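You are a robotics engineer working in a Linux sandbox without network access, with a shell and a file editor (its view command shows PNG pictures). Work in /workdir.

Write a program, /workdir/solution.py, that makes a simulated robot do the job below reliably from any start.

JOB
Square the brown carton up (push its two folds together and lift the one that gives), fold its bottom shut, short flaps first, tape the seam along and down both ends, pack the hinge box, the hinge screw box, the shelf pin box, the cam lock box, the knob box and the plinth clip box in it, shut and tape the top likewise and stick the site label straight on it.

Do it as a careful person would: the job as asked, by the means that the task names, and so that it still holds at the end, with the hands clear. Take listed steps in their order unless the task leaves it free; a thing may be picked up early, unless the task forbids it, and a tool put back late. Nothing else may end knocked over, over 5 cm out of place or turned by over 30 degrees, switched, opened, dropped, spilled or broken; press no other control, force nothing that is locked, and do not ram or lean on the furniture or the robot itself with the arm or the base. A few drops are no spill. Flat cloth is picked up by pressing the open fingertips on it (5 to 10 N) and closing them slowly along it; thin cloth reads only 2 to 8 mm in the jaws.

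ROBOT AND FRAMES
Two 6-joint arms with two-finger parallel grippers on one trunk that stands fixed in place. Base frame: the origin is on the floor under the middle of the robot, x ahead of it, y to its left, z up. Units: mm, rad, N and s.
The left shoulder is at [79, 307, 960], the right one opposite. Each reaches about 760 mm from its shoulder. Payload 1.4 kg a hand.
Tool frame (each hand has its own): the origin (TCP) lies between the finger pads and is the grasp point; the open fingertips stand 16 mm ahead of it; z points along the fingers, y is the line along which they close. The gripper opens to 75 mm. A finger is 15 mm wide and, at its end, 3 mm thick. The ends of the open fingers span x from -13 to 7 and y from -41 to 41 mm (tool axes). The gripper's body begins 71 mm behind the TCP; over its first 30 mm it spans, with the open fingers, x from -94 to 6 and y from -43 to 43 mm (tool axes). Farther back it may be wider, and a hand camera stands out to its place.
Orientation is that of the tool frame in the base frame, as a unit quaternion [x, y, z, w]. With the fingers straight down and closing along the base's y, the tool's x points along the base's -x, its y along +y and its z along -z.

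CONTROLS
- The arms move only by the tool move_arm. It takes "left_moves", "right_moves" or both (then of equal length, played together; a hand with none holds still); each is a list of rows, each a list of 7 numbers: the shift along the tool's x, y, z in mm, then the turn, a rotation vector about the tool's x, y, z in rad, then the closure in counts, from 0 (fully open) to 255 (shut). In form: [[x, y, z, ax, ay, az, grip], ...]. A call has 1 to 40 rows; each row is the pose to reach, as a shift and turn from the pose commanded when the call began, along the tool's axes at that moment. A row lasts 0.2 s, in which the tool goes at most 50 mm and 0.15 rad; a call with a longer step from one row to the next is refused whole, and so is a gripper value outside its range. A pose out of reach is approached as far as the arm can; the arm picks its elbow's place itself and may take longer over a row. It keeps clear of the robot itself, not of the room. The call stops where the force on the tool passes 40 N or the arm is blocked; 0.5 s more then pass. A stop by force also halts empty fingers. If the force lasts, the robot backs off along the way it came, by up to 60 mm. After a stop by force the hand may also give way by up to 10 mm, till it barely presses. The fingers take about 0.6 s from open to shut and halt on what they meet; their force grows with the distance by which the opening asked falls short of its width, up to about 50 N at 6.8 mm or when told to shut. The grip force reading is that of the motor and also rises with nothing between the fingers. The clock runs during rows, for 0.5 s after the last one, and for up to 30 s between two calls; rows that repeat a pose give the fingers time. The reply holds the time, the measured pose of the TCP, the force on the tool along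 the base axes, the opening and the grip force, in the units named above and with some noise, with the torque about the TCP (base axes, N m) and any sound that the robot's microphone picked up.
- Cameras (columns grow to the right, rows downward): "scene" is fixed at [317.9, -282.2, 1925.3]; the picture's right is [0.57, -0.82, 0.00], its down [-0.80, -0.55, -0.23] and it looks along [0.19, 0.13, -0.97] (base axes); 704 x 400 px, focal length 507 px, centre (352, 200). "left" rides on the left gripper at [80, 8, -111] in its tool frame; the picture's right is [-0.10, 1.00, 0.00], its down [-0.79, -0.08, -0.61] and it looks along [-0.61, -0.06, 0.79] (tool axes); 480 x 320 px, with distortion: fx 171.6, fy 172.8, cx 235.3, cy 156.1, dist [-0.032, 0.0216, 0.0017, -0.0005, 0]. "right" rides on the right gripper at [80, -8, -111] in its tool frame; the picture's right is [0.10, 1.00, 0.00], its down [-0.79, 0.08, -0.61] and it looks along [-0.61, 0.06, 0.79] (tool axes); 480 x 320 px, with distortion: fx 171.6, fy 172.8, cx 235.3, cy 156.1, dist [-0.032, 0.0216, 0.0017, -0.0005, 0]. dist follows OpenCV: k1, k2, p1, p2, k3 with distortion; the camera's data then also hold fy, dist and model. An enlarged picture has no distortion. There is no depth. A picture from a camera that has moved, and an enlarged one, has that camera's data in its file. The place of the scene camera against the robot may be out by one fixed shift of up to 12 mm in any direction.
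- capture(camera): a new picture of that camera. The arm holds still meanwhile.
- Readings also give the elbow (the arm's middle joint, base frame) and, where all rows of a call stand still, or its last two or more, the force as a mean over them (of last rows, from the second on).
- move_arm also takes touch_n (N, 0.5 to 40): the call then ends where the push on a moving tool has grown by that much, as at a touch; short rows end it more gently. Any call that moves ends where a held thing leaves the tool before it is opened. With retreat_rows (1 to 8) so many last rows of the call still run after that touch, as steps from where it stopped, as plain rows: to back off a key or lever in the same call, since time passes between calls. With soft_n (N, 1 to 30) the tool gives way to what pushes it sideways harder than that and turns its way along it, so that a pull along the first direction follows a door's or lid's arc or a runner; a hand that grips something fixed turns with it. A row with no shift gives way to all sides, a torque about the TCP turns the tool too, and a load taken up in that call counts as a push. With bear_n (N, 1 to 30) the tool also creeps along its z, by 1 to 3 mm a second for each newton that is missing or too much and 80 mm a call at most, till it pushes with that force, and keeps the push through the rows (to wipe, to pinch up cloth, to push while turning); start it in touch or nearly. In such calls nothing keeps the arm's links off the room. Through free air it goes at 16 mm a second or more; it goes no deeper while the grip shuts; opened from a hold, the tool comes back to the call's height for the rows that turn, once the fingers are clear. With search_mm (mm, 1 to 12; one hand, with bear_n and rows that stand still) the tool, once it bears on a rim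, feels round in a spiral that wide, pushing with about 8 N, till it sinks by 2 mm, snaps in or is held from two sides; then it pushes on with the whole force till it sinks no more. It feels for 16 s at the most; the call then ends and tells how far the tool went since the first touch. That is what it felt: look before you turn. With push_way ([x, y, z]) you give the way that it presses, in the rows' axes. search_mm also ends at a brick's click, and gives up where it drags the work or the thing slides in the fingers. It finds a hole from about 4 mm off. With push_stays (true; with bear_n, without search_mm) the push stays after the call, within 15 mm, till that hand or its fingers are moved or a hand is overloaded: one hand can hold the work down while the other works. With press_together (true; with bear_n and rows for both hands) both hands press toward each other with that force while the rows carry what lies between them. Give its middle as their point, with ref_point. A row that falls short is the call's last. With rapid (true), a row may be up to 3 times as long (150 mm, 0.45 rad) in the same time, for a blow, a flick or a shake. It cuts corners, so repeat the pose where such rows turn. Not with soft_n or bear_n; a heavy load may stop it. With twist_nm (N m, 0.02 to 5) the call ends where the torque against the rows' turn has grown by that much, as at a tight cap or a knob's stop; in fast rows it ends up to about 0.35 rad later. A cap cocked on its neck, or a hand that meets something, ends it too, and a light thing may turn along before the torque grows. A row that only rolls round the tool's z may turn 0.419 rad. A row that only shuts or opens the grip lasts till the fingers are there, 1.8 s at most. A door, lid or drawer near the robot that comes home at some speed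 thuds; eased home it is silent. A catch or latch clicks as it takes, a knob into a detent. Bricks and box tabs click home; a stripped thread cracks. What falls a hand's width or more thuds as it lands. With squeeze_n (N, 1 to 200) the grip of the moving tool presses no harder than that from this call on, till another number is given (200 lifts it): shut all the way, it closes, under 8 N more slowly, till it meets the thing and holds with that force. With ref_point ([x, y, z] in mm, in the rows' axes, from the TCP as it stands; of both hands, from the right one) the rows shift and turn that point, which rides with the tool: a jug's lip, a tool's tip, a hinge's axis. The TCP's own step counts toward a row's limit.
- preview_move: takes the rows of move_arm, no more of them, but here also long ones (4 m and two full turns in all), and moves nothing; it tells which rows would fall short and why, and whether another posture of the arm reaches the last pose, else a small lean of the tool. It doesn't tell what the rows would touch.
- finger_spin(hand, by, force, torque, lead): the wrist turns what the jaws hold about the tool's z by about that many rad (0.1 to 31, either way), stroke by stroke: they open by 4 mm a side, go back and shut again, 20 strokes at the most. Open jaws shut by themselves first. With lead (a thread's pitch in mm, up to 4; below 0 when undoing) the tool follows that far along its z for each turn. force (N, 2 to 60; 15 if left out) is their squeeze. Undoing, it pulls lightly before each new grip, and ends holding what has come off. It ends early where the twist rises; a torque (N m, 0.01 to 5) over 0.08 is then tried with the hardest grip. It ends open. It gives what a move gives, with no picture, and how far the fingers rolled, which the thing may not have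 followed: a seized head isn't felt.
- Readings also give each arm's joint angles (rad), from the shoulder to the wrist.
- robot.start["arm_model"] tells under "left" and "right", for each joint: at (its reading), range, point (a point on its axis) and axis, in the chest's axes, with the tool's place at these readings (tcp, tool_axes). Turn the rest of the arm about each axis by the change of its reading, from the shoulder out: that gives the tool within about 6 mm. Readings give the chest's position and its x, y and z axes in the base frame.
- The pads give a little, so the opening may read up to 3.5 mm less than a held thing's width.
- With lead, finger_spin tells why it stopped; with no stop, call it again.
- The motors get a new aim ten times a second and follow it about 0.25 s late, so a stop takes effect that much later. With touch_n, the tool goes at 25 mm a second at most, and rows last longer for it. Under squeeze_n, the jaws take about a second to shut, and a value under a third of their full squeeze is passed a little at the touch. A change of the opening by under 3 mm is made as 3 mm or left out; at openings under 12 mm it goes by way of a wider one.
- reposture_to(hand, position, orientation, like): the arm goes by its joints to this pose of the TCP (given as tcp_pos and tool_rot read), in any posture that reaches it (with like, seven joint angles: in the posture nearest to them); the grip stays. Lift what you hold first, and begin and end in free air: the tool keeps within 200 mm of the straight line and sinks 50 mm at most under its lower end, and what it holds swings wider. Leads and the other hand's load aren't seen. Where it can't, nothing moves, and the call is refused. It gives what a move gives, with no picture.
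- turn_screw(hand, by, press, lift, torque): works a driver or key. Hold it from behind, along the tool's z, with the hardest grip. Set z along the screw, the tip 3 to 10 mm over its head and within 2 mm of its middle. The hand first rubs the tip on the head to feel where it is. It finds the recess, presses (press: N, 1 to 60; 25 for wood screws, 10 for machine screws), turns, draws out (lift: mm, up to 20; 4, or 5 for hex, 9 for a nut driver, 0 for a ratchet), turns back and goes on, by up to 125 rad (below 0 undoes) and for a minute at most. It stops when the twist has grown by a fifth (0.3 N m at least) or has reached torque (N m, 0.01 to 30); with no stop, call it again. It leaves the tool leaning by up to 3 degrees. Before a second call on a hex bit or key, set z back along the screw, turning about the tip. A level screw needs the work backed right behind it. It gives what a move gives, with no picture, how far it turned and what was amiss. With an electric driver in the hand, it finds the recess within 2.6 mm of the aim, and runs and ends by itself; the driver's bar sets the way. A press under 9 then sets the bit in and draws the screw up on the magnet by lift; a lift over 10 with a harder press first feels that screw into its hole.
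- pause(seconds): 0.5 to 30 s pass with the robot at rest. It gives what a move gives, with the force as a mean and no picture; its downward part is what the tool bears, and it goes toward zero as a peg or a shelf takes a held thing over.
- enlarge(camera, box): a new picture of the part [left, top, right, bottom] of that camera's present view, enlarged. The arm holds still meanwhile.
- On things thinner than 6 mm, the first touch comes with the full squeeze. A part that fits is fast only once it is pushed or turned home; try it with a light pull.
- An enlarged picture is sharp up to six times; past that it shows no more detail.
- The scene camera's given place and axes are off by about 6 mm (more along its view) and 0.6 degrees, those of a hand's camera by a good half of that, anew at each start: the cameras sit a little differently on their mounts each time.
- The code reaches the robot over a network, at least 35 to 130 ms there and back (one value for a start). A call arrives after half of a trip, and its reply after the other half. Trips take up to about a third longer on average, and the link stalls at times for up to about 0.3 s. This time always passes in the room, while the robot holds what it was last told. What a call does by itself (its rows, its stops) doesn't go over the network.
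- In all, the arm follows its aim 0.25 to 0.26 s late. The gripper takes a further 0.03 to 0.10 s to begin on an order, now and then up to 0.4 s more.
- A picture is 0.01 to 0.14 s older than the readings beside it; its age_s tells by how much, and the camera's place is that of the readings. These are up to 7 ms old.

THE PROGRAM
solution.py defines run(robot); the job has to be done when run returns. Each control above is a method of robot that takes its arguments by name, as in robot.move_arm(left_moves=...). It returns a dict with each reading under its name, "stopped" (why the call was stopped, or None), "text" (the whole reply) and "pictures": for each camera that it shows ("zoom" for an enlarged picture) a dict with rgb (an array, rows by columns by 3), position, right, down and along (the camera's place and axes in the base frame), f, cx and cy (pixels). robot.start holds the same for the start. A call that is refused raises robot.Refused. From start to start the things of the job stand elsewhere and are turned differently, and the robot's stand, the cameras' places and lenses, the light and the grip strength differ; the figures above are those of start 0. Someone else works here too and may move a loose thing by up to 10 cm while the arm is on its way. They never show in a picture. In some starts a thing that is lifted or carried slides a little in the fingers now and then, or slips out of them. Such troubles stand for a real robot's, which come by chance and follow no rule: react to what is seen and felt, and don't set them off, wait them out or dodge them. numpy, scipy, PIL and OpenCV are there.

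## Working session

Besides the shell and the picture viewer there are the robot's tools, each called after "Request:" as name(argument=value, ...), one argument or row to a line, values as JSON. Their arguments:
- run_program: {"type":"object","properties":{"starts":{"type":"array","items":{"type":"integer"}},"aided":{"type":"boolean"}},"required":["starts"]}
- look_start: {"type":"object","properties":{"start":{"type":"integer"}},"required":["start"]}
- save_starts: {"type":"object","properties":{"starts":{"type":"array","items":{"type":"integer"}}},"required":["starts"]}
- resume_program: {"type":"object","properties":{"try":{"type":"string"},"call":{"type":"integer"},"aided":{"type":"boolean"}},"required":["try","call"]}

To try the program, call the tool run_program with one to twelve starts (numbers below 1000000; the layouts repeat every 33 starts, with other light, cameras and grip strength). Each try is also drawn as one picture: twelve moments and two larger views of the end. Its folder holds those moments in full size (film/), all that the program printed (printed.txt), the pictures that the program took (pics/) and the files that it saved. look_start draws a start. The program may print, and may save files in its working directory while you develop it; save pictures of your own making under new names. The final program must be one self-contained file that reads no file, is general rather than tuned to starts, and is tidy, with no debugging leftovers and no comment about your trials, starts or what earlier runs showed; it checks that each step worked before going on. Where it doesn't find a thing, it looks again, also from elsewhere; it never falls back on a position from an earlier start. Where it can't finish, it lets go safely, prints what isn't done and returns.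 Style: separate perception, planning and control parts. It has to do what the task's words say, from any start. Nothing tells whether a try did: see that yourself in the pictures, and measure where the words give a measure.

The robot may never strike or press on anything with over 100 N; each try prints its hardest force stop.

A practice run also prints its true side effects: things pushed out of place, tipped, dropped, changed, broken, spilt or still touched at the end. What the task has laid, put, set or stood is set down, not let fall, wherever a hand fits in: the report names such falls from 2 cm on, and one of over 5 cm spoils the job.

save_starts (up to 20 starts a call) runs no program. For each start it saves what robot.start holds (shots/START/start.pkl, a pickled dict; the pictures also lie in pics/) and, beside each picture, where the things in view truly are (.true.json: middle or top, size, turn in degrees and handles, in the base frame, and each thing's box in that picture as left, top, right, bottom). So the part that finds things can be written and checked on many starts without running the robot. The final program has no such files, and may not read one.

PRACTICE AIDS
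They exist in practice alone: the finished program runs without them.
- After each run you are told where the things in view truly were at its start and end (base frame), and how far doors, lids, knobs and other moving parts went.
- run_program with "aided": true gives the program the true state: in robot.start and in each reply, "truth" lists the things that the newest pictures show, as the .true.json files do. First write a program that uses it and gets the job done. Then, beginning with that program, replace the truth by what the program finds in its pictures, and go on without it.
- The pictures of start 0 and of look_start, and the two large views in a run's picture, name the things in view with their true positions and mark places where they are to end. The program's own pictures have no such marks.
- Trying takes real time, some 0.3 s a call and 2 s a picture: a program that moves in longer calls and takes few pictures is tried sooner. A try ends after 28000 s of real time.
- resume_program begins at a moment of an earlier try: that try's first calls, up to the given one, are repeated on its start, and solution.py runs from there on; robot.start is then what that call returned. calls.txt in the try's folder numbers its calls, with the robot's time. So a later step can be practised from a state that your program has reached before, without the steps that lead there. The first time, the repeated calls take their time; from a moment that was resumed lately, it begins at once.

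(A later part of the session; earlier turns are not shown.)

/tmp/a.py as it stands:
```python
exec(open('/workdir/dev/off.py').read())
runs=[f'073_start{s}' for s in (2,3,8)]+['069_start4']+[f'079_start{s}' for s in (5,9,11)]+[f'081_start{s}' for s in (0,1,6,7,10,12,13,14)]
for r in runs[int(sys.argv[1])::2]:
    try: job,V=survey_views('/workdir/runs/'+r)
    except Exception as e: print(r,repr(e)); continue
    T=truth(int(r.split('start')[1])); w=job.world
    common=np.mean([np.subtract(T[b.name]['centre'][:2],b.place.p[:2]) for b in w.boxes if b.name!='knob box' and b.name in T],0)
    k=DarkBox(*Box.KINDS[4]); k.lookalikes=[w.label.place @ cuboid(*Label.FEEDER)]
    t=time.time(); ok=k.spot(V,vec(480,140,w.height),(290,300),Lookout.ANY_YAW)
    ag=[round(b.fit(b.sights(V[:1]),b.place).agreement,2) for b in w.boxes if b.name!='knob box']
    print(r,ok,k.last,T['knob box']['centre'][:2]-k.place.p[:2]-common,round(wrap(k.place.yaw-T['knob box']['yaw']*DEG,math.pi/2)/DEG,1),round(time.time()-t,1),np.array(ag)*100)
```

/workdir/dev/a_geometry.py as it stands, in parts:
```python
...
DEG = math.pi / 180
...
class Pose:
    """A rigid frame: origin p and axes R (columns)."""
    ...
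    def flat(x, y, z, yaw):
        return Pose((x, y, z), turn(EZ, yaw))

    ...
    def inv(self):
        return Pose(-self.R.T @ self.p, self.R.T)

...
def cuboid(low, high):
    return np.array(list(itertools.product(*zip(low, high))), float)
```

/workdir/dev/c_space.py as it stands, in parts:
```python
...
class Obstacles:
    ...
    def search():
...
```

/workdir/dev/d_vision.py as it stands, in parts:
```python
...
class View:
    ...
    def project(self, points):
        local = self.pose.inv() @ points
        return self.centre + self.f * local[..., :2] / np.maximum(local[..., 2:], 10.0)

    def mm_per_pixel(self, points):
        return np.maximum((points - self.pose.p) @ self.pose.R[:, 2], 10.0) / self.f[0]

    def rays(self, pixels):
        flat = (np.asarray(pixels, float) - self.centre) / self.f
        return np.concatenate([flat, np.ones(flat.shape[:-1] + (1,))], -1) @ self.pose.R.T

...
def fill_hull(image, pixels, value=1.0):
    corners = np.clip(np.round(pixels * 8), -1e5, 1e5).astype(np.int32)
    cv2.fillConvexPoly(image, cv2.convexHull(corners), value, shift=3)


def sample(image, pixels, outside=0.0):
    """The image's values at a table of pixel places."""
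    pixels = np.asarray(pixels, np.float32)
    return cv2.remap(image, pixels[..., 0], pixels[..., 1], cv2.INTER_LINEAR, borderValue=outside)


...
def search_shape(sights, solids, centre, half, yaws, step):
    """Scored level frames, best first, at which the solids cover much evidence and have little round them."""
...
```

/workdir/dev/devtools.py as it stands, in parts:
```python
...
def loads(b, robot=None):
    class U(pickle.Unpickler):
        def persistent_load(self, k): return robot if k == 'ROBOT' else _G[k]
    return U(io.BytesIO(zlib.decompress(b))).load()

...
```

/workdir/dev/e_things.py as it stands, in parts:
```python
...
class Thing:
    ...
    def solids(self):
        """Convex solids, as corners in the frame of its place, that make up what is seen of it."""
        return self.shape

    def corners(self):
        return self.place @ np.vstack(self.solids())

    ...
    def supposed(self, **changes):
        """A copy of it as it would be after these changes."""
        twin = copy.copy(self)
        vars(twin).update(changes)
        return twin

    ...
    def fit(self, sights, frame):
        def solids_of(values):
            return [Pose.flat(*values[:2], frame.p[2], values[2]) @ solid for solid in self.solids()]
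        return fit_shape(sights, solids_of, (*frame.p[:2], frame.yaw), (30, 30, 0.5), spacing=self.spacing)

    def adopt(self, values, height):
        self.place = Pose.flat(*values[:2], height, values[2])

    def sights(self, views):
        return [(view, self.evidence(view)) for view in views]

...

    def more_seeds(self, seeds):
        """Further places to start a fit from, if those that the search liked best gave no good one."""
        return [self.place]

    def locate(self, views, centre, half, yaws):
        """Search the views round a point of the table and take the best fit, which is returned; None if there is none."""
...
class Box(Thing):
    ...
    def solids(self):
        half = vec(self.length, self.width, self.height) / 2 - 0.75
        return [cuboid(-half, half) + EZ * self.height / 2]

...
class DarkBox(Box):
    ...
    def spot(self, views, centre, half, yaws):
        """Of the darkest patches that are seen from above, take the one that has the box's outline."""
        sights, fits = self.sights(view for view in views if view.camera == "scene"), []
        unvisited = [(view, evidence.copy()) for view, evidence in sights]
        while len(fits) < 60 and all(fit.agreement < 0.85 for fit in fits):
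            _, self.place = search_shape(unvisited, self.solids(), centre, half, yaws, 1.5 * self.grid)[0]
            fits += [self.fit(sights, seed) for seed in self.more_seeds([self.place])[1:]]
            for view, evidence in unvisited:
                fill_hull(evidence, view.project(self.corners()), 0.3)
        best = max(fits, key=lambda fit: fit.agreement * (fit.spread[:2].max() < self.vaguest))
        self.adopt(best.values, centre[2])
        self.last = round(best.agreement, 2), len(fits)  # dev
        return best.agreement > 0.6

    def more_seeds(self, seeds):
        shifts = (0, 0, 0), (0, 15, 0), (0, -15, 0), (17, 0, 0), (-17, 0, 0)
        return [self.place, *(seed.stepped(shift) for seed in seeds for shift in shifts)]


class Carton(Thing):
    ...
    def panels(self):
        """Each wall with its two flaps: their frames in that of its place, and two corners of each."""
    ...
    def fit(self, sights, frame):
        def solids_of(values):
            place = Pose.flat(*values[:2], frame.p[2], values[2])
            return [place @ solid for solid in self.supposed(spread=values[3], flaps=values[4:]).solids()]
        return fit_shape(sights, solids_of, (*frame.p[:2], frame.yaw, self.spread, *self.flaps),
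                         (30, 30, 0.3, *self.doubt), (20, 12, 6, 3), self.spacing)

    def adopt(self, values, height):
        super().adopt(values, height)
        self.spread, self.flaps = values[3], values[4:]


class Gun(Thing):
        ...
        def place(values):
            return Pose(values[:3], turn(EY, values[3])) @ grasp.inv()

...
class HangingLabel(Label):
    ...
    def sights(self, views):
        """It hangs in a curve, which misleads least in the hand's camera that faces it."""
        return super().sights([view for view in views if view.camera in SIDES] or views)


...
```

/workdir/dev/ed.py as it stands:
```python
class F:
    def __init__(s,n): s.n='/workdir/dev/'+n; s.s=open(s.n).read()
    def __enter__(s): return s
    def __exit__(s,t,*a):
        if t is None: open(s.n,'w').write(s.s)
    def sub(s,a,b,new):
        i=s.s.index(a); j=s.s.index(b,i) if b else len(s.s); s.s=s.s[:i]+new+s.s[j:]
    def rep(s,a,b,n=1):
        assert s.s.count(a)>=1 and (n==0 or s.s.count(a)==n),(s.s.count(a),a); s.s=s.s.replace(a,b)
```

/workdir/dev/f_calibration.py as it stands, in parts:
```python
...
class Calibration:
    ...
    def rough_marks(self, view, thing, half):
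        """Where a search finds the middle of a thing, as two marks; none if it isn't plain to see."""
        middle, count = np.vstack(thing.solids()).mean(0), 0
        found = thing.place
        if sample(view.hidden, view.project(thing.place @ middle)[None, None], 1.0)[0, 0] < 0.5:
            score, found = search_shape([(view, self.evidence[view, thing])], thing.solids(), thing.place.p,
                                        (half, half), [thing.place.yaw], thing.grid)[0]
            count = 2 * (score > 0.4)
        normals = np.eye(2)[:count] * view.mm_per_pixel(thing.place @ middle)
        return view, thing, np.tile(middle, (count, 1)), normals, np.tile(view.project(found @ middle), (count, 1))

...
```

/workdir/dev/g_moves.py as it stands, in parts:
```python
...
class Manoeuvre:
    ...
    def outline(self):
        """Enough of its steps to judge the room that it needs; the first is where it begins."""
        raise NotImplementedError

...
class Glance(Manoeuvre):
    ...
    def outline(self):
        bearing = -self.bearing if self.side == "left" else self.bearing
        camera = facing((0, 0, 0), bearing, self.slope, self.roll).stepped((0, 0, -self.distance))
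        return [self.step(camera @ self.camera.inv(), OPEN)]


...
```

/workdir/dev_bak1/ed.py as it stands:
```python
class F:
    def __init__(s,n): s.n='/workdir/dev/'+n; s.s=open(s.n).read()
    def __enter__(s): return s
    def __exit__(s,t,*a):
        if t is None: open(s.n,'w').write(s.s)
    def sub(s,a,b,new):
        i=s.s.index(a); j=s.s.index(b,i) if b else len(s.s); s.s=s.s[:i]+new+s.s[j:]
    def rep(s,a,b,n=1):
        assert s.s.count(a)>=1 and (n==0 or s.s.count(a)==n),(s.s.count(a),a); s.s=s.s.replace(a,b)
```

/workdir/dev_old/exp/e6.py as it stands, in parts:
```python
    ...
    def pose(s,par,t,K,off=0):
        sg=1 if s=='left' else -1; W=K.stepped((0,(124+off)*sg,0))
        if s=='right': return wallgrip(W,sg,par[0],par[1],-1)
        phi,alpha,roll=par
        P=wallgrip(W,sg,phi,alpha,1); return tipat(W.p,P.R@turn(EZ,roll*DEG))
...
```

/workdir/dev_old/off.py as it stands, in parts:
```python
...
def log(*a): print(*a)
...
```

View /tmp/m.png

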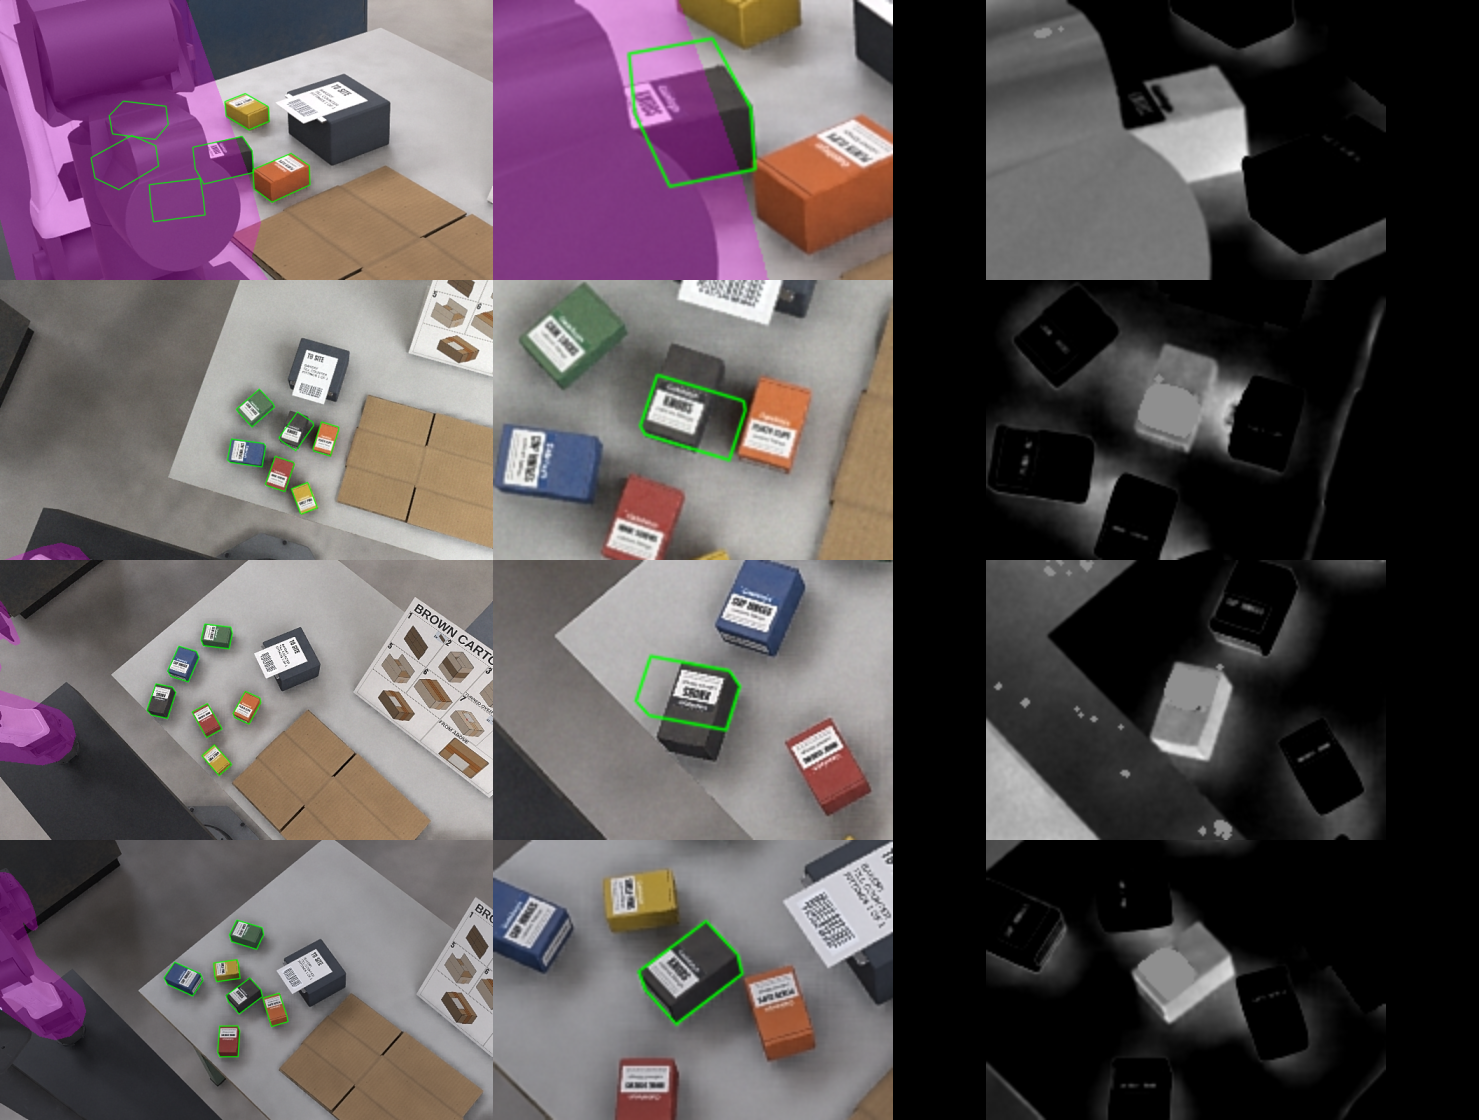

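```bash
cd /workdir; export OMP_NUM_THREADS=1; cat > /tmp/e.py <<'E'
exec(open('/workdir/dev/ed.py').read())
with F('e_things.py') as f:
    f.sub('''        """Of the darkest patches that''','''    def more_seeds(self, seeds):
        shifts''','''        """Of the darkest patches, take the one that has the box's outline."""
        unvisited, fits = [(view, np.minimum(evidence, 0.9)) for view, evidence in self.sights(views)], []
        while len(fits) < 5 and all(fit.agreement < 0.7 for fit in fits):
            _, self.place = search_shape(unvisited, self.solids(), centre, half, yaws, 1.5 * self.grid)[0]
            for view, evidence in unvisited:
                fill_hull(evidence, view.project(self.corners()), 0.3)
            middle = self.corners().mean(0)
            nearest = sorted(views, key=lambda view: (not view.sees(middle), view.mm_per_pixel(middle)))
            fits.append(self.locate(nearest[:5], self.place.p, (25, 25), yaws))
        best = max(fits, key=lambda fit: fit.agreement * (fit.spread[:2].max() < self.vaguest))
        self.adopt(best.values, centre[2])
        self.last = [f'{fit.agreement:.2f}' for fit in fits]  # dev
        return best.agreement > self.enough

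''')
with F('d_vision.py') as f:
    f.rep('''    def rays(self, pixels):''','''    def sees(self, point):
        return (self.pose.inv() @ point)[2] > 60 and sample(self.hidden, [[self.project(point)]], 1.0)[0, 0] < 0.5

    def rays(self, pixels):''')
with F('f_calibration.py') as f:
    f.rep("if sample(view.hidden, view.project(thing.place @ middle)[None, None], 1.0)[0, 0] < 0.5:","if view.sees(thing.place @ middle):")
E
python3 /tmp/e.py; sed -i 's/^runs=/seen=lambda *a:0\nruns=/; s/,np.array(ag)\*100//' /tmp/a.py; timeout 500 python3 /tmp/a.py 0 & timeout 500 python3 /tmp/a.py 1; wait
```

```text
073_start2 True ['0.83'] [-0.4 -0.1] -0.8 3.2
073_start8 True ['0.81'] [ 0.  -0.8] -0.3 0.8
079_start5 True ['0.70'] [0.3 1. ] -0.8 1.7
079_start11 True ['0.72'] [-0.1  0.3] -0.2 1.8
081_start1 True ['0.82'] [-0.  -0.8] 0.8 1.8
081_start7 True ['0.88'] [1.  0.6] 1.0 0.8
081_start12 True ['0.80'] [-1.1  0.9] -0.2 1.9
081_start14 True ['0.88'] [-0.4  1.1] 0.1 0.8
073_start3 True ['0.91'] [ 0.6 -0.2] -0.7 0.8
069_start4 True ['0.87'] [0.4 0.3] 0.6 1.7
079_start9 True ['0.86'] [-0.1 -0.2] 0.5 1.6
081_start0 True ['0.90'] [-0.1 -0.7] 0.4 0.8
081_start6 True ['0.89'] [-1.1 -0.7] -0.1 1.8
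081_start10 True ['0.67', '0.11', '0.28', '0.60', '0.09'] [-0.2  1.5] -0.8 7.0
081_start13 True ['0.38', '0.80'] [-0.2 -0.2] -0.3 2.0
```

```bash
cd /workdir; sed -n '/^\[471\] pressed/,$p' runs/081_start12/log.txt | cut -c1-160 | grep -v "saw tape" | head -70
```

```text
[471] pressed | l tip 481,-260,925 lag 64,-84,183 push 0,-1,-18 g39.7
   press [ -6.2  50.4 -10.2]
    truth: carton 396,-318,876 yaw -83.0 tilt 90, bbf 90, bw 90, fbf 90, lbf 90, lw 90, rbf 90, rw 90
plan GunHold(105) 0.44
[479] lifted | r tip 433,-628,825 lag -6,-5,-22 push 0,0,0 g21.8
plan Stroke() 1.00
[483]  saw carton by sl [0.31, 0.84] at 493,-307/7 moved 1,1/0.7 spread 90 flaps 90,90,87,88
   held [-1.9 -1.4  0.1] 1.91 0.96 roller [-1.9  1.4  5.4]
   !! 487 heard: rip
   roller (-132, -45, 82) arms 159 185 4,1,3 trim 0,0,0 push [-0.3  5.  -0.2]
   roller (-132, -45, 82) arms 159 184 4,0,3 trim -2,0,-2 push [-0.5  5.  -0.1]
   !! 489 heard: rip
   roller (-132, -33, 82) arms 157 184 0,0,-4 trim -4,0,-3 push [-1.8  5.2  1.6]
   roller (-132, -20, 82) arms 154 187 0,0,-4 trim -4,0,-2 push [-2.2  5.2  2.2]
   !! 491 heard: rip
   roller (-132, -8, 82) arms 151 191 -1,0,-2 trim -4,0,0 push [-1.7  5.2  1.8]
plan Steady(-112 8) -5.77
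   held [-2.4 -1.   0.1] 1.54 0.96 roller [-2.4  1.   4.1]
   !! 496 heard: rip
   roller (-110, 12, 76) arms 129 164 -1,0,-1 trim 0,0,0 push [-0.1  0.2 -6.9]
   roller (-108, 12, 76) arms 128 163 0,-1,0 trim 0,0,0 push [ 0.   0.2 -7.3]
   !! 498 heard: rip
   roller (-85, 12, 74) arms 111 140 -1,-6,-1 trim 0,1,0 push [-0.2  0.8 -6.7]
   !! 499 heard: rip
   roller (-55, 12, 72) arms 81 111 0,-5,0 trim 1,4,0 push [-0.4  0.9 -6.6]
   !! 500 heard: rip
   roller (-22, 12, 71) arms 48 87 0,-4,0 trim 1,6,0 push [-0.7  1.  -6.4]
TROUBLE 500 the left hand cannot reach that far
    truth: carton 396,-318,876 yaw -83.0 tilt 90, bbf 90, bw 90, fbf 90, lbf 90, lw 90
   !! 504 heard: snap
[512]  saw carton by sl [0.28, 0.85] at 493,-307/7 moved 0,0/0.2 spread 90 flaps 86,90,88,88
    truth: carton 396,-317,876 yaw -83.0 tilt 90, bbf 90, bw 90, fbf 90, ftf 2, lbf 90, lw 90
plan Press() 0.00
[514]  saw carton by s [0.22, 0.83] at 494,-307/6 moved 1,0/-0.7 spread 91 flaps 86,89,88,87
[515] pressed | l tip 485,-261,925 lag 66,-85,183 push 0,0,-17 g39.7
   press [ -4.   48.8 -10.3]
    truth: carton 396,-317,876 yaw -83.0 tilt 90, bbf 90, bw 90, fbf 90, lbf 90, lw 90, rbf 90
plan GunHold(105) 0.24
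[523] lifted | r tip 431,-629,826 lag -5,-5,-20 push 0,0,0 g21.8
plan Stroke() 1.00
[527]  saw carton by sl [0.28, 0.79] at 493,-306/7 moved -1,1/0.4 spread 91 flaps 86,89,87,87
   held [-0.2 -0.8 -0. ] 1.57 0.98 roller [-0.2  0.8  4.9]
   !! 531 heard: rip
   roller (-132, -45, 82) arms 158 184 3,2,2 trim 0,0,0 push [-0.3  4.9  0.2]
   roller (-132, -45, 82) arms 158 184 3,0,2 trim -2,0,-1 push [-0.5  5.   0.2]
   !! 533 heard: rip
   roller (-132, -33, 82) arms 156 183 0,0,-3 trim -3,0,-2 push [-1.2  5.1  1.2]
   roller (-132, -20, 82) arms 152 187 -1,0,-1 trim -3,0,-1 push [-0.8  5.2  0.9]
   !! 535 heard: rip
   roller (-132, -8, 82) arms 150 190 -1,1,-2 trim -3,0,0 push [-0.6  5.1  0.9]
plan Steady(-112 8) -5.77
   held [-0.6 -1.2 -0. ] 1.70 0.96 roller [-0.7  1.2  5.2]
   !! 540 heard: rip
   roller (-110, 12, 76) arms 128 163 0,0,0 trim 0,0,0 push [-0.1  0.2 -7.1]
   roller (-108, 12, 76) arms 126 162 0,-1,0 trim 0,0,0 push [-0.4  0.2 -6.9]
   !! 542 heard: rip
   roller (-85, 12, 74) arms 111 140 -1,-8,0 trim 0,1,0 push [-0.4  0.9 -6.6]
   !! 543 heard: rip
   roller (-55, 12, 72) arms 79 109 -1,-5,0 trim 0,5,0 push [-0.5  1.  -6.5]
   !! 544 heard: rip
   roller (-22, 12, 71) arms 45 87 0,-3,0 trim 1,7,0 push [-0.7  1.  -6.4]
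TROUBLE 544 the left hand cannot reach that far
    truth: carton 396,-317,876 yaw -83.0 tilt 90, bbf 90, bw 90, fbf 90, lbf 90, lw 90
   !! 548 heard: snap
[556]  saw carton by sl [0.28, 0.88] at 493,-307/7 moved 0,-1/0.3 spread 91 flaps 85,89,87,87
    truth: carton 396,-318,876 yaw -83.0 tilt 90, bbf 90, bw 90, fbf 90, lbf 90, lw 90
plan Press() 0.00
[558]  saw carton by s [0.22, 0.87] at 494,-307/7 moved 1,0/-0.3 spread 91 flaps 85,89,87,86
[559] pressed | l tip 483,-262,925 lag 64,-86,184 push 0,-1,-17 g39.7
   press [ -6.2  48.9 -10.3]
```

```bash
cd /workdir; sed -n '/^class StandUp/,/^class FarFlap/p' dev/g_moves.py; sed -n '/^class Carton/,/^class Label/p' dev/e_things.py
```

```text
class StandUp(Manoeuvre):
    """Hooks the lying carton's upper flap, pinches it, carries the carton to a goal and tips it onto its far end.

    The frame and the goal lie on the edge that it tips over.
    """

    choices = dict(hook=(30, 35, 40, 45), hang=(80, 75, 70, 65), roll=(90, -90))

    def at(self, share, tilt, pitch, opening, slack=0.0, up=0.0, back=0.0):
        edge = self.frame.toward(self.goal, share).moved(EZ * up)
        flap_end = edge @ tilted((0, 0, 0), EY, tilt) @ tilted((-self.length, 0, 174), EY, pitch - tilt)
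        return Step(flap_end @ facing((22 - back, 0, slack), 0, 0, self.roll), opening)

    def entry(self):
        return [self.at(0, 0, self.hook, 70, slack, back=back) for slack, back in ((-8, 28), (22, 0))]

    def raised(self):
        """The tilt at which the flap is pinched: well before the carton would topple by itself."""
        return min(self.hook, self.length / 6.6)

    def hooking(self):
        return [self.at(0, self.raised() * share, self.hook, opening, slack)
                for share, opening, slack in ((0.33, 56, 24), (0.66, 42, 18), (1, 26, 10))]

    def pinch(self):
        return self.at(0, self.raised(), self.hook, SHUT)

    def carrying(self):
        tilts = {share: self.hook + (self.hang - self.hook) * share for share in (0.1, 0.25, 0.5, 0.75, 1)}
        return [self.at(share, tilt, tilt, SHUT, up=16) for share, tilt in tilts.items()]

    def tipping(self):
        rows = *[(self.hang, SHUT)] * 3, *[(self.hang, 24)] * 4, (82, 36), (85, 50)
        return [self.at(1, tilt, self.hang, opening) for tilt, opening in rows]

    def leaving(self):
        return self.at(1, 85, self.hang, 50, back=60)

    def outline(self):
        return [*self.entry(), self.pinch(), *self.carrying()[2::2], self.tipping()[-1], self.leaving()]


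class Drag(Manoeuvre):
    """The right hand pinches the upright near flap from above and draws the carton to a goal.

    Both frames lie on the crease.
    """

    choices, along = dict(pitch=(90, 75, 60, 50)), 0.0

    def at(self, share, back, opening):
        pose = facing((0, self.along, 64), -90, self.pitch, part=EZ * back)
        return Step(self.frame.toward(self.goal, share) @ pose, opening)

    def outline(self):
        return [self.at(0, 55, 45), self.at(0, 0, 45), self.at(1, 0, 45), self.at(1, 55, 45)]


class EndDrag(Drag):
    """The same with the left hand at the flap's end, which is free once the left flap is down."""

    side, choices, along = "left", dict(pitch=(12, 20)), 100.0


class RightFlap(Manoeuvre):
    """The right hand pinches the right flap, bends it and pushes it down; the frame lies on its crease."""

    choices = dict(pitch=(75, 68, 61))
    REACH = 54.0

    def on(self, angle, lean, opening, reach=REACH, off=2.0, force=NO_FORCE):
        point = (-5, reach * sin(angle) - off * cos(angle), reach * cos(angle) + off * sin(angle))
        tip = vec(0, -max(opening, 4) / 2, 16)
        pose = facing(point, 0, self.pitch, 0, -lean, tip)
        return self.step(pose, opening, force, pose.inv() @ (-5, 0, 0) if opening == SHUT else tip)

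    def entry(self):
        return [self.on(0, 0, 50, reach, 25) for reach in (108, self.REACH)]

    def bending(self):
        return [self.on(angle, angle, SHUT, force=-EZ * down) for angle, down in ((10, 6), (25, 6), (40, 5), (52, 3))]

    def pushing(self):
        rows = (54, 52, 12, 2), (54, 52, 25, 3), (54, 52, 40, 4), (54, 52, 50, 5), (65, 30, 50, 7), (80, 10, 50, 8), (104, 0, 50, 8)
        return [self.on(angle, lean, opening, force=vec(0, 0.7 * cos(angle), -sin(angle)) * push)
                for angle, lean, opening, push in rows]

    def leaving(self):
        return [self.on(75, 0, 50), self.on(35, 0, 50, 75), self.on(20, 0, 50, 105)]

    def outline(self):
        return [*self.entry(), self.bending()[-1], self.pushing()[-1], *self.leaving()]


class LeftFlap(Manoeuvre):
    """The left fingertips fold the left flap, then back its wall; the frame lies on its crease."""

    side, choices = "left", dict(pitch=(42, 35, 28, 21), heading=(-85, -75))
    FOLDING = ((-4, 65, 0, 0), (12, 63, 4, 1), (35, 57, 4.5, 2.5), (55, 42, 3.5, 4), (64, 20, 1.5, 5), (62, 0, 0, 6))

    def at(self, inward, up, push=0.0, down=0.0):
        pitch = np.interp(inward, (35, 60), (min(25, self.pitch), self.pitch))
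        return self.step(facing((0, -inward, up), self.heading, pitch), SHUT, vec(0, -push, -down))

    def folding(self):
        """Rows of how far inward and up the fingertips are, and how hard they push inward and down."""
        return [*self.FOLDING, (60, 6 - 60 * sin(self.pitch - 6), -1, 6)]

    def backing(self):
        return [self.at(-30, -15), self.at(-5, -15)]

    def rising(self):
        return [self.at(-18, 0), self.at(-18, 65)]

    def leaving(self):
        return [self.at(60, 20), self.at(40, 50), self.at(-30, 50)]

    def outline(self):
        return [*self.backing(), *self.rising(), *(self.at(*row) for row in self.folding()[2:])]


class Straddle(Manoeuvre):
    """Astride a short wall, the right hand squeezes its flap so far in that it stays down.

    The frame lies on the crease, and inward is the sign of the way along y into the carton.
    """

    choices = dict(pitch=(80, 73, 66, 59))
    # inward, up, opening, downward force
    SQUEEZING = ((40, 26, 70, 1), (44, 0, 70, 6), (38, -24, 66, 8), (36, -26, 42, 8), (24, -28, 28, 7), (14, -28, 17, 5))
    LEAVING = ((25, -26, 40, 0), (38, -20, 70, 0), (40, 10, 70, 0), (36, 100, 70, 0))

    def at(self, inward, up, opening, down=0.0, push=0.0):
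        tip = vec(0, self.inward * opening / 2, 16)
        pose = facing((-8, self.inward * inward, up), 0, self.pitch - max(up, 0) / 7, 0, 18 * self.inward, tip)
        return self.step(pose, opening, vec(0, push, -down), tip)

    def entry(self):
        return [self.at(*row) for row in (self.LEAVING[-1], *self.SQUEEZING[:2])]

    def bracing(self, push=0.0):
        """Holds the flap in, which keeps the walls square, and backs the wall against the other hand."""
        return self.at(42, -22, 52, 8, push)

    def outline(self):
        return [self.at(*row) for row in (self.LEAVING[-1], self.SQUEEZING[2], self.SQUEEZING[-1])]


class HoldDown(Manoeuvre):
    """The shut right hand, turned along the seam, keeps the right flap down; the frame lies on its crease."""

    choices = dict(slant=(8, 14, 20), pitch=(100, 92, 84))

    def at(self, up, down=0.0):
        pose = tilted((self.slant - 22, 52 - up / 3, up), EY, -self.slant) @ facing((0, 0, 0), -90, self.pitch)
        return self.step(pose, SHUT, -EZ * down)

    def outline(self):
        return [self.at(60), self.at(0, 4), self.at(100)]


class FarFlap(Manoeuvre):
class Carton(Thing):
    """The carton. In its own frame y runs along the seam and z toward the end being worked on.

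    While it lies, that end faces the robot. Its spread is the angle between its walls, and its
    flaps are the angles of the left, right, near and far flap of that end.
    """

    HALF_LENGTH, HALF_WIDTH, HALF_HEIGHT, FLAP = 122.0, 87.0, 51.0, 85.0
    LEFT, RIGHT, NEAR, FAR = range(4)
    STILL_FLAT = 10 * DEG
    contents = ()
    colours = ("brown",)
    spacing, grid = 8.0, 5.0

    def __init__(self):
        super().__init__("carton")
        self.lying, self.taped, self.other_end_shut = True, False, False
        self.spread, self.flaps = 2 * DEG, np.zeros(4)
        self.doubt = np.full(5, 0.01)

    def depth(self):
        """From the middle of its walls to its other end."""
        return self.HALF_HEIGHT + (2 if self.other_end_shut else self.FLAP)

    def middle(self):
        """Its own frame, in that of its place."""
        if self.lying:
            return Pose((0, 0, 4 + 85 * math.sin(self.spread)), turn(EY, -math.pi / 2))
        return Pose((0, 0, self.depth()))

    def base(self):
        """While it lies: the frame under the middle of the wall that rests on the table."""
        return self.place.stepped((0, 85 * math.cos(self.spread), 0))

    def opened(self, spread, shift):
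        """While it lies: how it would be with another spread, and shifted to the right."""
        return self.supposed(spread=spread, place=self.base().stepped((0, -shift - 85 * math.cos(spread), 0)))

    def laid_down(self, edge):
        """How it would lie with its shut end away from the robot and the end of its lowest flap at this frame."""
        return self.supposed(lying=True, taped=False, other_end_shut=True, spread=math.pi - self.spread,
                             flaps=np.zeros(4), place=edge.stepped((self.FLAP + self.HALF_HEIGHT, 0, 0)))

    def standing(self, place, other_end_shut):
        return self.supposed(lying=False, spread=math.pi / 2, place=place, other_end_shut=other_end_shut)

    def top(self):
        """While it stands: the frame at the middle of the long flaps' creases."""
        return self.place.stepped((0, 0, self.depth() + self.HALF_HEIGHT))

    def crease(self, flap):
        """While it stands: the frame at the middle of a flap's crease, turned like its wall."""
        across, along = self.spans()
        x, y, _ = (along, -along, -across, across)[flap]
        short = flap in (self.LEFT, self.RIGHT)
        return self.top() @ Pose.flat(x, y, -4 * short, (self.spread - math.pi / 2) * short)

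    def spans(self):
        """From its middle to the far wall and to the left wall."""
        sine = math.sin(self.spread)
        return vec(2 + 84 * sine, -85 * math.cos(self.spread), 0), EY * (120 + sine)

    def panels(self):
        """Each wall with its two flaps: their frames in that of its place, and two corners of each."""
        across, along = self.spans()
        for centre, half, height, flap in zip((along, -along, -across, across), (across, -across, along, -along),
                                              (47, 47, 51, 51), self.flaps):
            wall, width = self.middle() @ Pose.aimed(centre, EZ, half), np.linalg.norm(half)
            leaf = (3 - width, -2, 0), (width - 3, 2, self.FLAP)
            yield wall, (-width, -2, -height), (width, 2, height)
            yield wall @ Pose((0, 0, height), turn(EX, flap)), *leaf
            yield wall @ Pose((0, 0, -height), turn(EX, math.pi / (1 + self.other_end_shut))), *leaf

    def solids(self):
        return [frame @ cuboid(low, high) for frame, low, high in self.panels()]

    def blocks(self):
        """Its panels; till it is shut, also its flaps where they would be had they sprung up again."""
        panels = list(self.panels())
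        if self.flaps.min() < 80 * DEG and self.flaps.max() > 20 * DEG:
            panels += list(self.supposed(flaps=np.zeros(4)).panels())[1::3]
        return [Block(self.place @ frame, low, high) for frame, low, high in panels]

    def screens(self, eye, point):
        """The corners of each panel that may hide a point from an eye."""
        frames = [(self.place @ frame, cuboid(low, high)) for frame, low, high in self.panels()]
        return [frame @ corners for frame, corners in frames if np.prod((frame.inv() @ [eye, point])[:, 1]) < 0]

    def balls(self):
        """Small balls all over its board, in the base frame."""
        grids = [self.place @ frame @ list(itertools.product(np.linspace(low[0], high[0], 7), [0], np.linspace(low[2], high[2], 3)))
                 for frame, low, high in self.panels()]
        return balls_at(np.vstack(grids), 3.0)

    def fit(self, sights, frame):
        def solids_of(values):
            place = Pose.flat(*values[:2], frame.p[2], values[2])
            return [place @ solid for solid in self.supposed(spread=values[3], flaps=values[4:]).solids()]
        return fit_shape(sights, solids_of, (*frame.p[:2], frame.yaw, self.spread, *self.flaps),
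                         (30, 30, 0.3, *self.doubt), (20, 12, 6, 3), self.spacing)

    def adopt(self, values, height):
        super().adopt(values, height)
        self.spread, self.flaps = values[3], values[4:]


class Gun(Thing):
    """The tape gun, lying on its side; x runs from its handle to its head."""

    MIDDLE_HEIGHT, HANDLE_Y = 30.0, -20.0
    ROLL, ROLL_RADIUS, ROLLER = vec(31.5, 5, 30), 53.0, vec(136, -55.5, 30)
    WEIGHT, BALANCE, SQUEEZE = 4.6, vec(10, 0, 30), 200.0
    width = 22.0
    colours = ("scarlet", "amber")
    spacing, grid = 6.0, 4.0

    def __init__(self):
        roll = np.vstack([ring(self.ROLL_RADIUS, 24) + self.ROLL + EZ * z for z in (-24, 24.5)])
        super().__init__("tape gun", [roll, cuboid((-156, -31, 18), (-31, -9, 45))])

    @classmethod
    def load(cls, place):
        """The gun as the load of a hand in whose tool frame it has this place."""
        balls = [balls_at(ring(26, 6) + cls.ROLL, 33), balls_at([cls.ROLLER + EZ * z for z in (-16, 0, 16)], 14),
                 [(100, -35, 22, 20)], balls_at([(x, cls.HANDLE_Y, 30) for x in range(-50, -150, -30)], 18)]
        return Load(placed(place, np.vstack(balls)), cls.WEIGHT, place @ cls.BALANCE)

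    @classmethod
    def held(cls, views, tool, grasp):
        """The tool's pose in the frame of the gun that it holds, going by the red hub and the handle's end."""
        red_parts = ring(35.5, 24) + cls.ROLL + EZ * 26, cuboid((-156, -31, 18), (-100, -9, 45))

        def place(values):
            return Pose(values[:3], turn(EY, values[3])) @ grasp.inv()

        fit = fit_shape([(view, view.likeness("scarlet")) for view in views],
                        lambda values: [tool @ place(values) @ part for part in red_parts],
                        np.zeros(4), (8, 2, 2, 0.2), (25, 16, 10, 6, 3), 3.0)
        log('   held', fit.values[:3], fit.values[3] / DEG, fit.agreement, 'roller', grasp @ place(fit.values) @ cls.ROLLER - cls.ROLLER)  # dev
        return place(fit.values * (1, 0, 1, 1)).inv() if fit.agreement > 0.5 else grasp

    def blocks(self):
        return [Block(self.place, (-158, -32, 0), (-20, 0, 46)), Block(self.place, (-20, -45, 0), (82, 57, 58)),
                Block(self.place, (80, -70, 0), (150, -20, 58))]


class Label(Thing):
```

```bash
cd /workdir; grep -E "TROUBLE.*(left the tool|slipped|slid)" runs/0[6-8]*/log.txt | cut -c1-130; grep -h "missing" runs/07[3-9]*/log.txt runs/08*/log.txt | awk '{print $NF}' | sort | uniq -c | sort -k1 -n -r | head -20 | tr '\n' ' '; grep -B8 "got away" runs/081_start14/log.txt | cut -c1-170
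```

```text
runs/069_start6/log.txt:TROUBLE 294 stopped in row 6 (right hand): the held thing left the tool; the commanded pose is now the mea
runs/073_start2/log.txt:TROUBLE 325 stopped in row 6 (right hand): the held thing left the tool; the commanded pose is now the mea
runs/073_start2/log.txt:TROUBLE 392 stopped in row 6 (right hand): the held thing left the tool; the commanded pose is now the mea
runs/079_start6/log.txt:TROUBLE 238 stopped in row 7 (right hand): the held thing left the tool; the commanded pose is now the mea
runs/079_start9/log.txt:TROUBLE 411 stopped in row 6 (right hand): the held thing left the tool; the commanded pose is now the mea
runs/079_start9/log.txt:TROUBLE 467 stopped in row 1 (right hand): the held thing left the tool; the commanded pose is now the mea
runs/079_start9/log.txt:TROUBLE 470 stopped in row 1 (right hand): the held thing left the tool; the commanded pose is now the mea
runs/081_start0/log.txt:TROUBLE 204 stopped in row 10 (right hand): the held thing left the tool; the commanded pose is now the me
runs/081_start10/log.txt:TROUBLE 338 stopped in row 5 (left hand): the held thing left the tool; the commanded pose is now the mea
runs/081_start13/log.txt:TROUBLE 316 stopped in row 6 (left hand): the held thing left the tool; the commanded pose is now the mea
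     41 0)      19 3)       5 12)       5 11)       2 face       2 9)       1 90)       1 40)       1 31)       1 30) [543] clasp | l tip 407,-249,859 lag 19,-26,100 push 0,0,-9 g3.0 | r tip 501,-383,865 lag 14,1,27 push 0,0,-8 g74.8
    truth: carton 552,-287,792 yaw -67.0 tilt 90, btf 73, ftf 58, lbf 90, ltf 89, lw 90, rbf 90, rtf 89
[546] flat | l tip 390,-204,858 lag -1,-1,-5 push 0,2,0 g20.0 | r tip 495,-387,844 lag 31,3,55 push 0,0,-18 g52.8
[549]  saw carton by srl [0.4, 0.74] at 466,-320/22 moved -2,0/-0.6 spread 91 flaps 90,90,89,90
[549]  saw carton by srl [0.38, 0.78] at 466,-320/22 moved -1,1/-0.6 spread 90 flaps 90,90,45,90
[549]  saw carton by srl [0.34, 0.76] at 466,-320/22 moved -2,0/-0.6 spread 91 flaps 90,90,89,45
[549]  saw carton by srl [0.35, 0.8] at 466,-320/22 moved -1,1/-0.6 spread 90 flaps 90,90,45,45
    truth: carton 552,-286,792 yaw -67.0 tilt 90, bbf 90, btf 90, bw 90, ftf 86, lbf 90, ltf 90, lw 90
TROUBLE 549 a long flap got away
```

```bash
cd /workdir; export OMP_NUM_THREADS=1; cat > /tmp/e.py <<'E'
exec(open('/workdir/dev/ed.py').read())
with F('e_things.py') as f:
    f.rep('''    def balls(self):
        """Small balls all over''','''    def looks_sprung(self, flap, views):
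        """From 0 to 1: how brown it is beyond the shut carton's outline, where this flap would show if it stood up."""
        frame, low, high = list(self.supposed(flaps=np.full(4, 52 * DEG)).panels())[3 * flap + 1]
        shown = [np.zeros(150)]
        for view in views:
            beyond = np.zeros_like(view.hidden)
            fill_hull(beyond, view.project(self.place @ frame @ cuboid(low, high)))
            fill_hull(beyond, view.project(self.supposed(flaps=np.full(4, 78 * DEG)).corners()), 0.0)
            shown.append(self.evidence(view)[beyond > view.hidden])
        self.last = [len(each) for each in shown[1:]]  # dev
        return np.concatenate(shown).mean()

    def balls(self):
        """Small balls all over''')
E
python3 /tmp/e.py; cat > /tmp/a.py <<'E'
exec(open('/workdir/dev/off.py').read())
for lg in sorted(glob.glob('/workdir/runs/07[39]_*/log.txt')+glob.glob('/workdir/runs/08*/log.txt')):
    L=open(lg).read().split('\n'); out=[]
    for i,l in enumerate(L):
        kind='F' if re.match(r'\[\d+\] flat',l) else 'S' if l.startswith('plan Stroke') else 'C' if l.startswith('plan Clasp') and 'Near' not in l else None
        if not kind: continue
        m=re.match(r'\[(\d+)\]  saw carton',L[i+1])
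        if not m: continue
        p=lg[:-7]+f'saw_{int(m[1]):04d}.pkl'
        if not os.path.exists(p): continue
        c,V=loads(open(p,'rb').read())
        x,y,a=map(float,re.search(r'at (-?\d+),(-?\d+)/(-?\d+)',L[i+1]).groups()); c.place=Pose.flat(x,y,c.place.p[2],a*DEG)
        s=[]
        for fl in (2,3): s.append(f'{c.looks_sprung(fl,V):.2f}/{sum(c.last)//100}')
        out.append(f"{kind}{m[1]}:"+','.join(s))
    if out: print(lg[14:25],*out[:7])
E
timeout 500 python3 /tmp/a.py
```

```text
073_start0/ F189:0.02/2,0.28/7 S204:0.47/9,0.40/10 C256:0.65/4,0.66/7 F261:0.00/0,0.00/1 S276:0.39/7,0.39/12 C335:0.01/0,0.00/3 F340:0.00/0,0.15/0
073_start1/ F200:0.07/1,0.22/8 S216:0.35/5,0.32/10
073_start2/ F202:0.01/1,0.19/13 S217:0.19/11,0.12/15 F567:0.20/1,0.08/5 S582:0.23/13,0.18/16
073_start3/ F187:0.00/1,0.13/15 S202:0.31/11,0.15/14 F524:0.01/1,0.14/9 S539:0.29/11,0.15/13
073_start6/ F187:0.04/1,0.10/9 S203:0.62/6,0.24/9 S242:0.63/5,0.27/10 S281:0.60/6,0.25/10 S319:0.65/6,0.26/10
073_start7/ F188:0.02/1,0.24/7 S204:0.62/9,0.10/10
073_start8/ F189:0.03/1,0.15/11 S204:0.27/8,0.10/15 F518:0.10/2,0.20/7 S533:0.31/8,0.09/14 C582:0.00/1,0.00/3 F587:0.00/0,0.00/0 S602:0.24/8,0.09/12
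079_start0/ F201:0.03/2,0.21/4 S216:0.42/8,0.37/11
079_start10 F199:0.03/2,0.21/8 S214:0.38/8,0.12/13
079_start11 F189:0.00/2,0.22/7 S204:0.44/8,0.31/12 F541:0.14/0,0.20/3 S556:0.40/9,0.18/12
079_start5/ F199:0.06/2,0.80/7 F226:0.01/2,0.22/8 S241:0.68/7,0.31/9 F580:0.05/0,0.04/4 S595:0.64/6,0.24/10
079_start6/ F201:0.07/2,0.83/8 F228:0.02/2,0.23/7 S253:0.00/0,0.00/0
079_start9/ F222:0.00/8,0.10/13 S237:0.55/8,0.13/20 F651:0.02/6,0.02/7 S666:0.53/9,0.20/10
081_start0/ F191:0.00/2,0.23/11 C244:0.37/1,0.57/3 F249:0.33/29,0.12/54 C292:0.68/11,0.79/57 F297:0.16/3,0.13/53 C339:0.57/8,0.83/48 F344:0.18/2,0.11/41
081_start1/ F214:0.00/2,0.25/11 S228:0.60/10,0.30/21 F552:0.01/1,0.23/8 S566:0.46/11,0.23/22
081_start10 F188:0.00/2,0.20/10 S203:0.65/17,0.14/22 F504:0.02/1,0.10/9 S519:0.46/16,0.14/22
081_start12 F250:0.00/3,0.21/9 S265:0.01/4,0.60/10 S300:0.02/3,0.57/15 S339:0.01/3,0.58/15 S378:0.02/4,0.58/15 S420:0.01/4,0.59/15 F468:0.12/3,0.19/10
081_start13 F213:0.00/1,0.28/12 S228:0.53/17,0.38/25
081_start14 F201:0.00/2,0.29/13 S216:0.55/14,0.38/21 F549:0.13/1,0.24/8 C560:0.46/7,0.76/21 F565:0.06/0,0.11/13 S580:0.42/10,0.37/27
081_start6/ F202:0.00/2,0.25/10 S216:0.73/11,0.30/19 F545:0.04/1,0.16/8 S559:0.64/13,0.29/19
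081_start7/ F202:0.00/2,0.23/11 S216:0.66/12,0.21/18 F520:0.00/1,0.18/7 S534:0.49/11,0.16/19
```

```bash
cd /workdir; grep -E "missing.* (30|31|40)\)" runs/07[3-9]*/log.txt runs/08*/log.txt | cut -c1-170; cat dev/c_space.py | sed -n '/^def wanted_gaps/,$p'; sed -n '/^def facing/,$p' dev/a_geometry.py
```

```text
runs/073_start3/log.txt:   missing False slot 434,-292,750 -69 ([439.0, -284.0, 775.0], -160.0, 40)
runs/073_start3/log.txt:   missing False slot 486,-274,750 -69 ([490.0, -267.0, 777.0], -164.0, 31)
runs/081_start7/log.txt:   missing False slot 474,-273,748 -65 ([471.0, -278.0, 777.0], -161.0, 30)
def wanted_gaps(balls):
    return np.clip(0.6 * balls[:, 3], 6, 25)


def ease(arm, steps, obstacles, load=Load()):
    """How comfortable these steps are: 1 with good room at the joints and round the arm, 0 with none."""
    score = 1.0
    for step in steps:
        score = min(score, arm.room(step.pose) / (12 * DEG))
        if score < 0:
            return score - 1
    for step in steps:
        balls = arm_balls(arm, arm.joints(step.pose), np.vstack([hand_balls(step.opening), load.balls]))
        room = (obstacles.gaps(balls) / wanted_gaps(balls)).min()
        score = min(score, room, arm.room(arm.aim(step, load)) / (6 * DEG))
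        if score < -1:
            return -1.0
    return score


def choose(options, ease_of, cost):
    """The option that is easiest, less its cost; and its ease."""
    best, best_value, best_ease = None, -math.inf, -math.inf
    for option in sorted(options, key=cost):
        if 1 - cost(option) <= best_value:
            break
        found = ease_of(option)
        if found - cost(option) > best_value:
            best, best_value, best_ease = option, found - cost(option), found
    return best, best_ease
def facing(point, heading, pitch, roll=0.0, lean=0.0, part=(0, 0, 0)):
    """The pose that brings a part of a hand to a point; the angles are in degrees.

    At pitch 90 the fingers point down, at roll 0 the camera is underneath, and the lean is a last
    turn about the x axis.
    """
    level = Pose.aimed(point, EX, -EZ).R @ turn(EZ, roll * DEG)
    axes = turn(EX, lean * DEG) @ turn(EZ, heading * DEG) @ turn(EY, pitch * DEG) @ level
    return Pose(point, axes).stepped(np.negative(part))


def ring(radius, count=12):
    angles = np.arange(count) * 2 * math.pi / count
    return radius * np.column_stack([np.cos(angles), np.sin(angles), np.zeros(count)])


def cuboid(low, high):
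    return np.array(list(itertools.product(*zip(low, high))), float)
```

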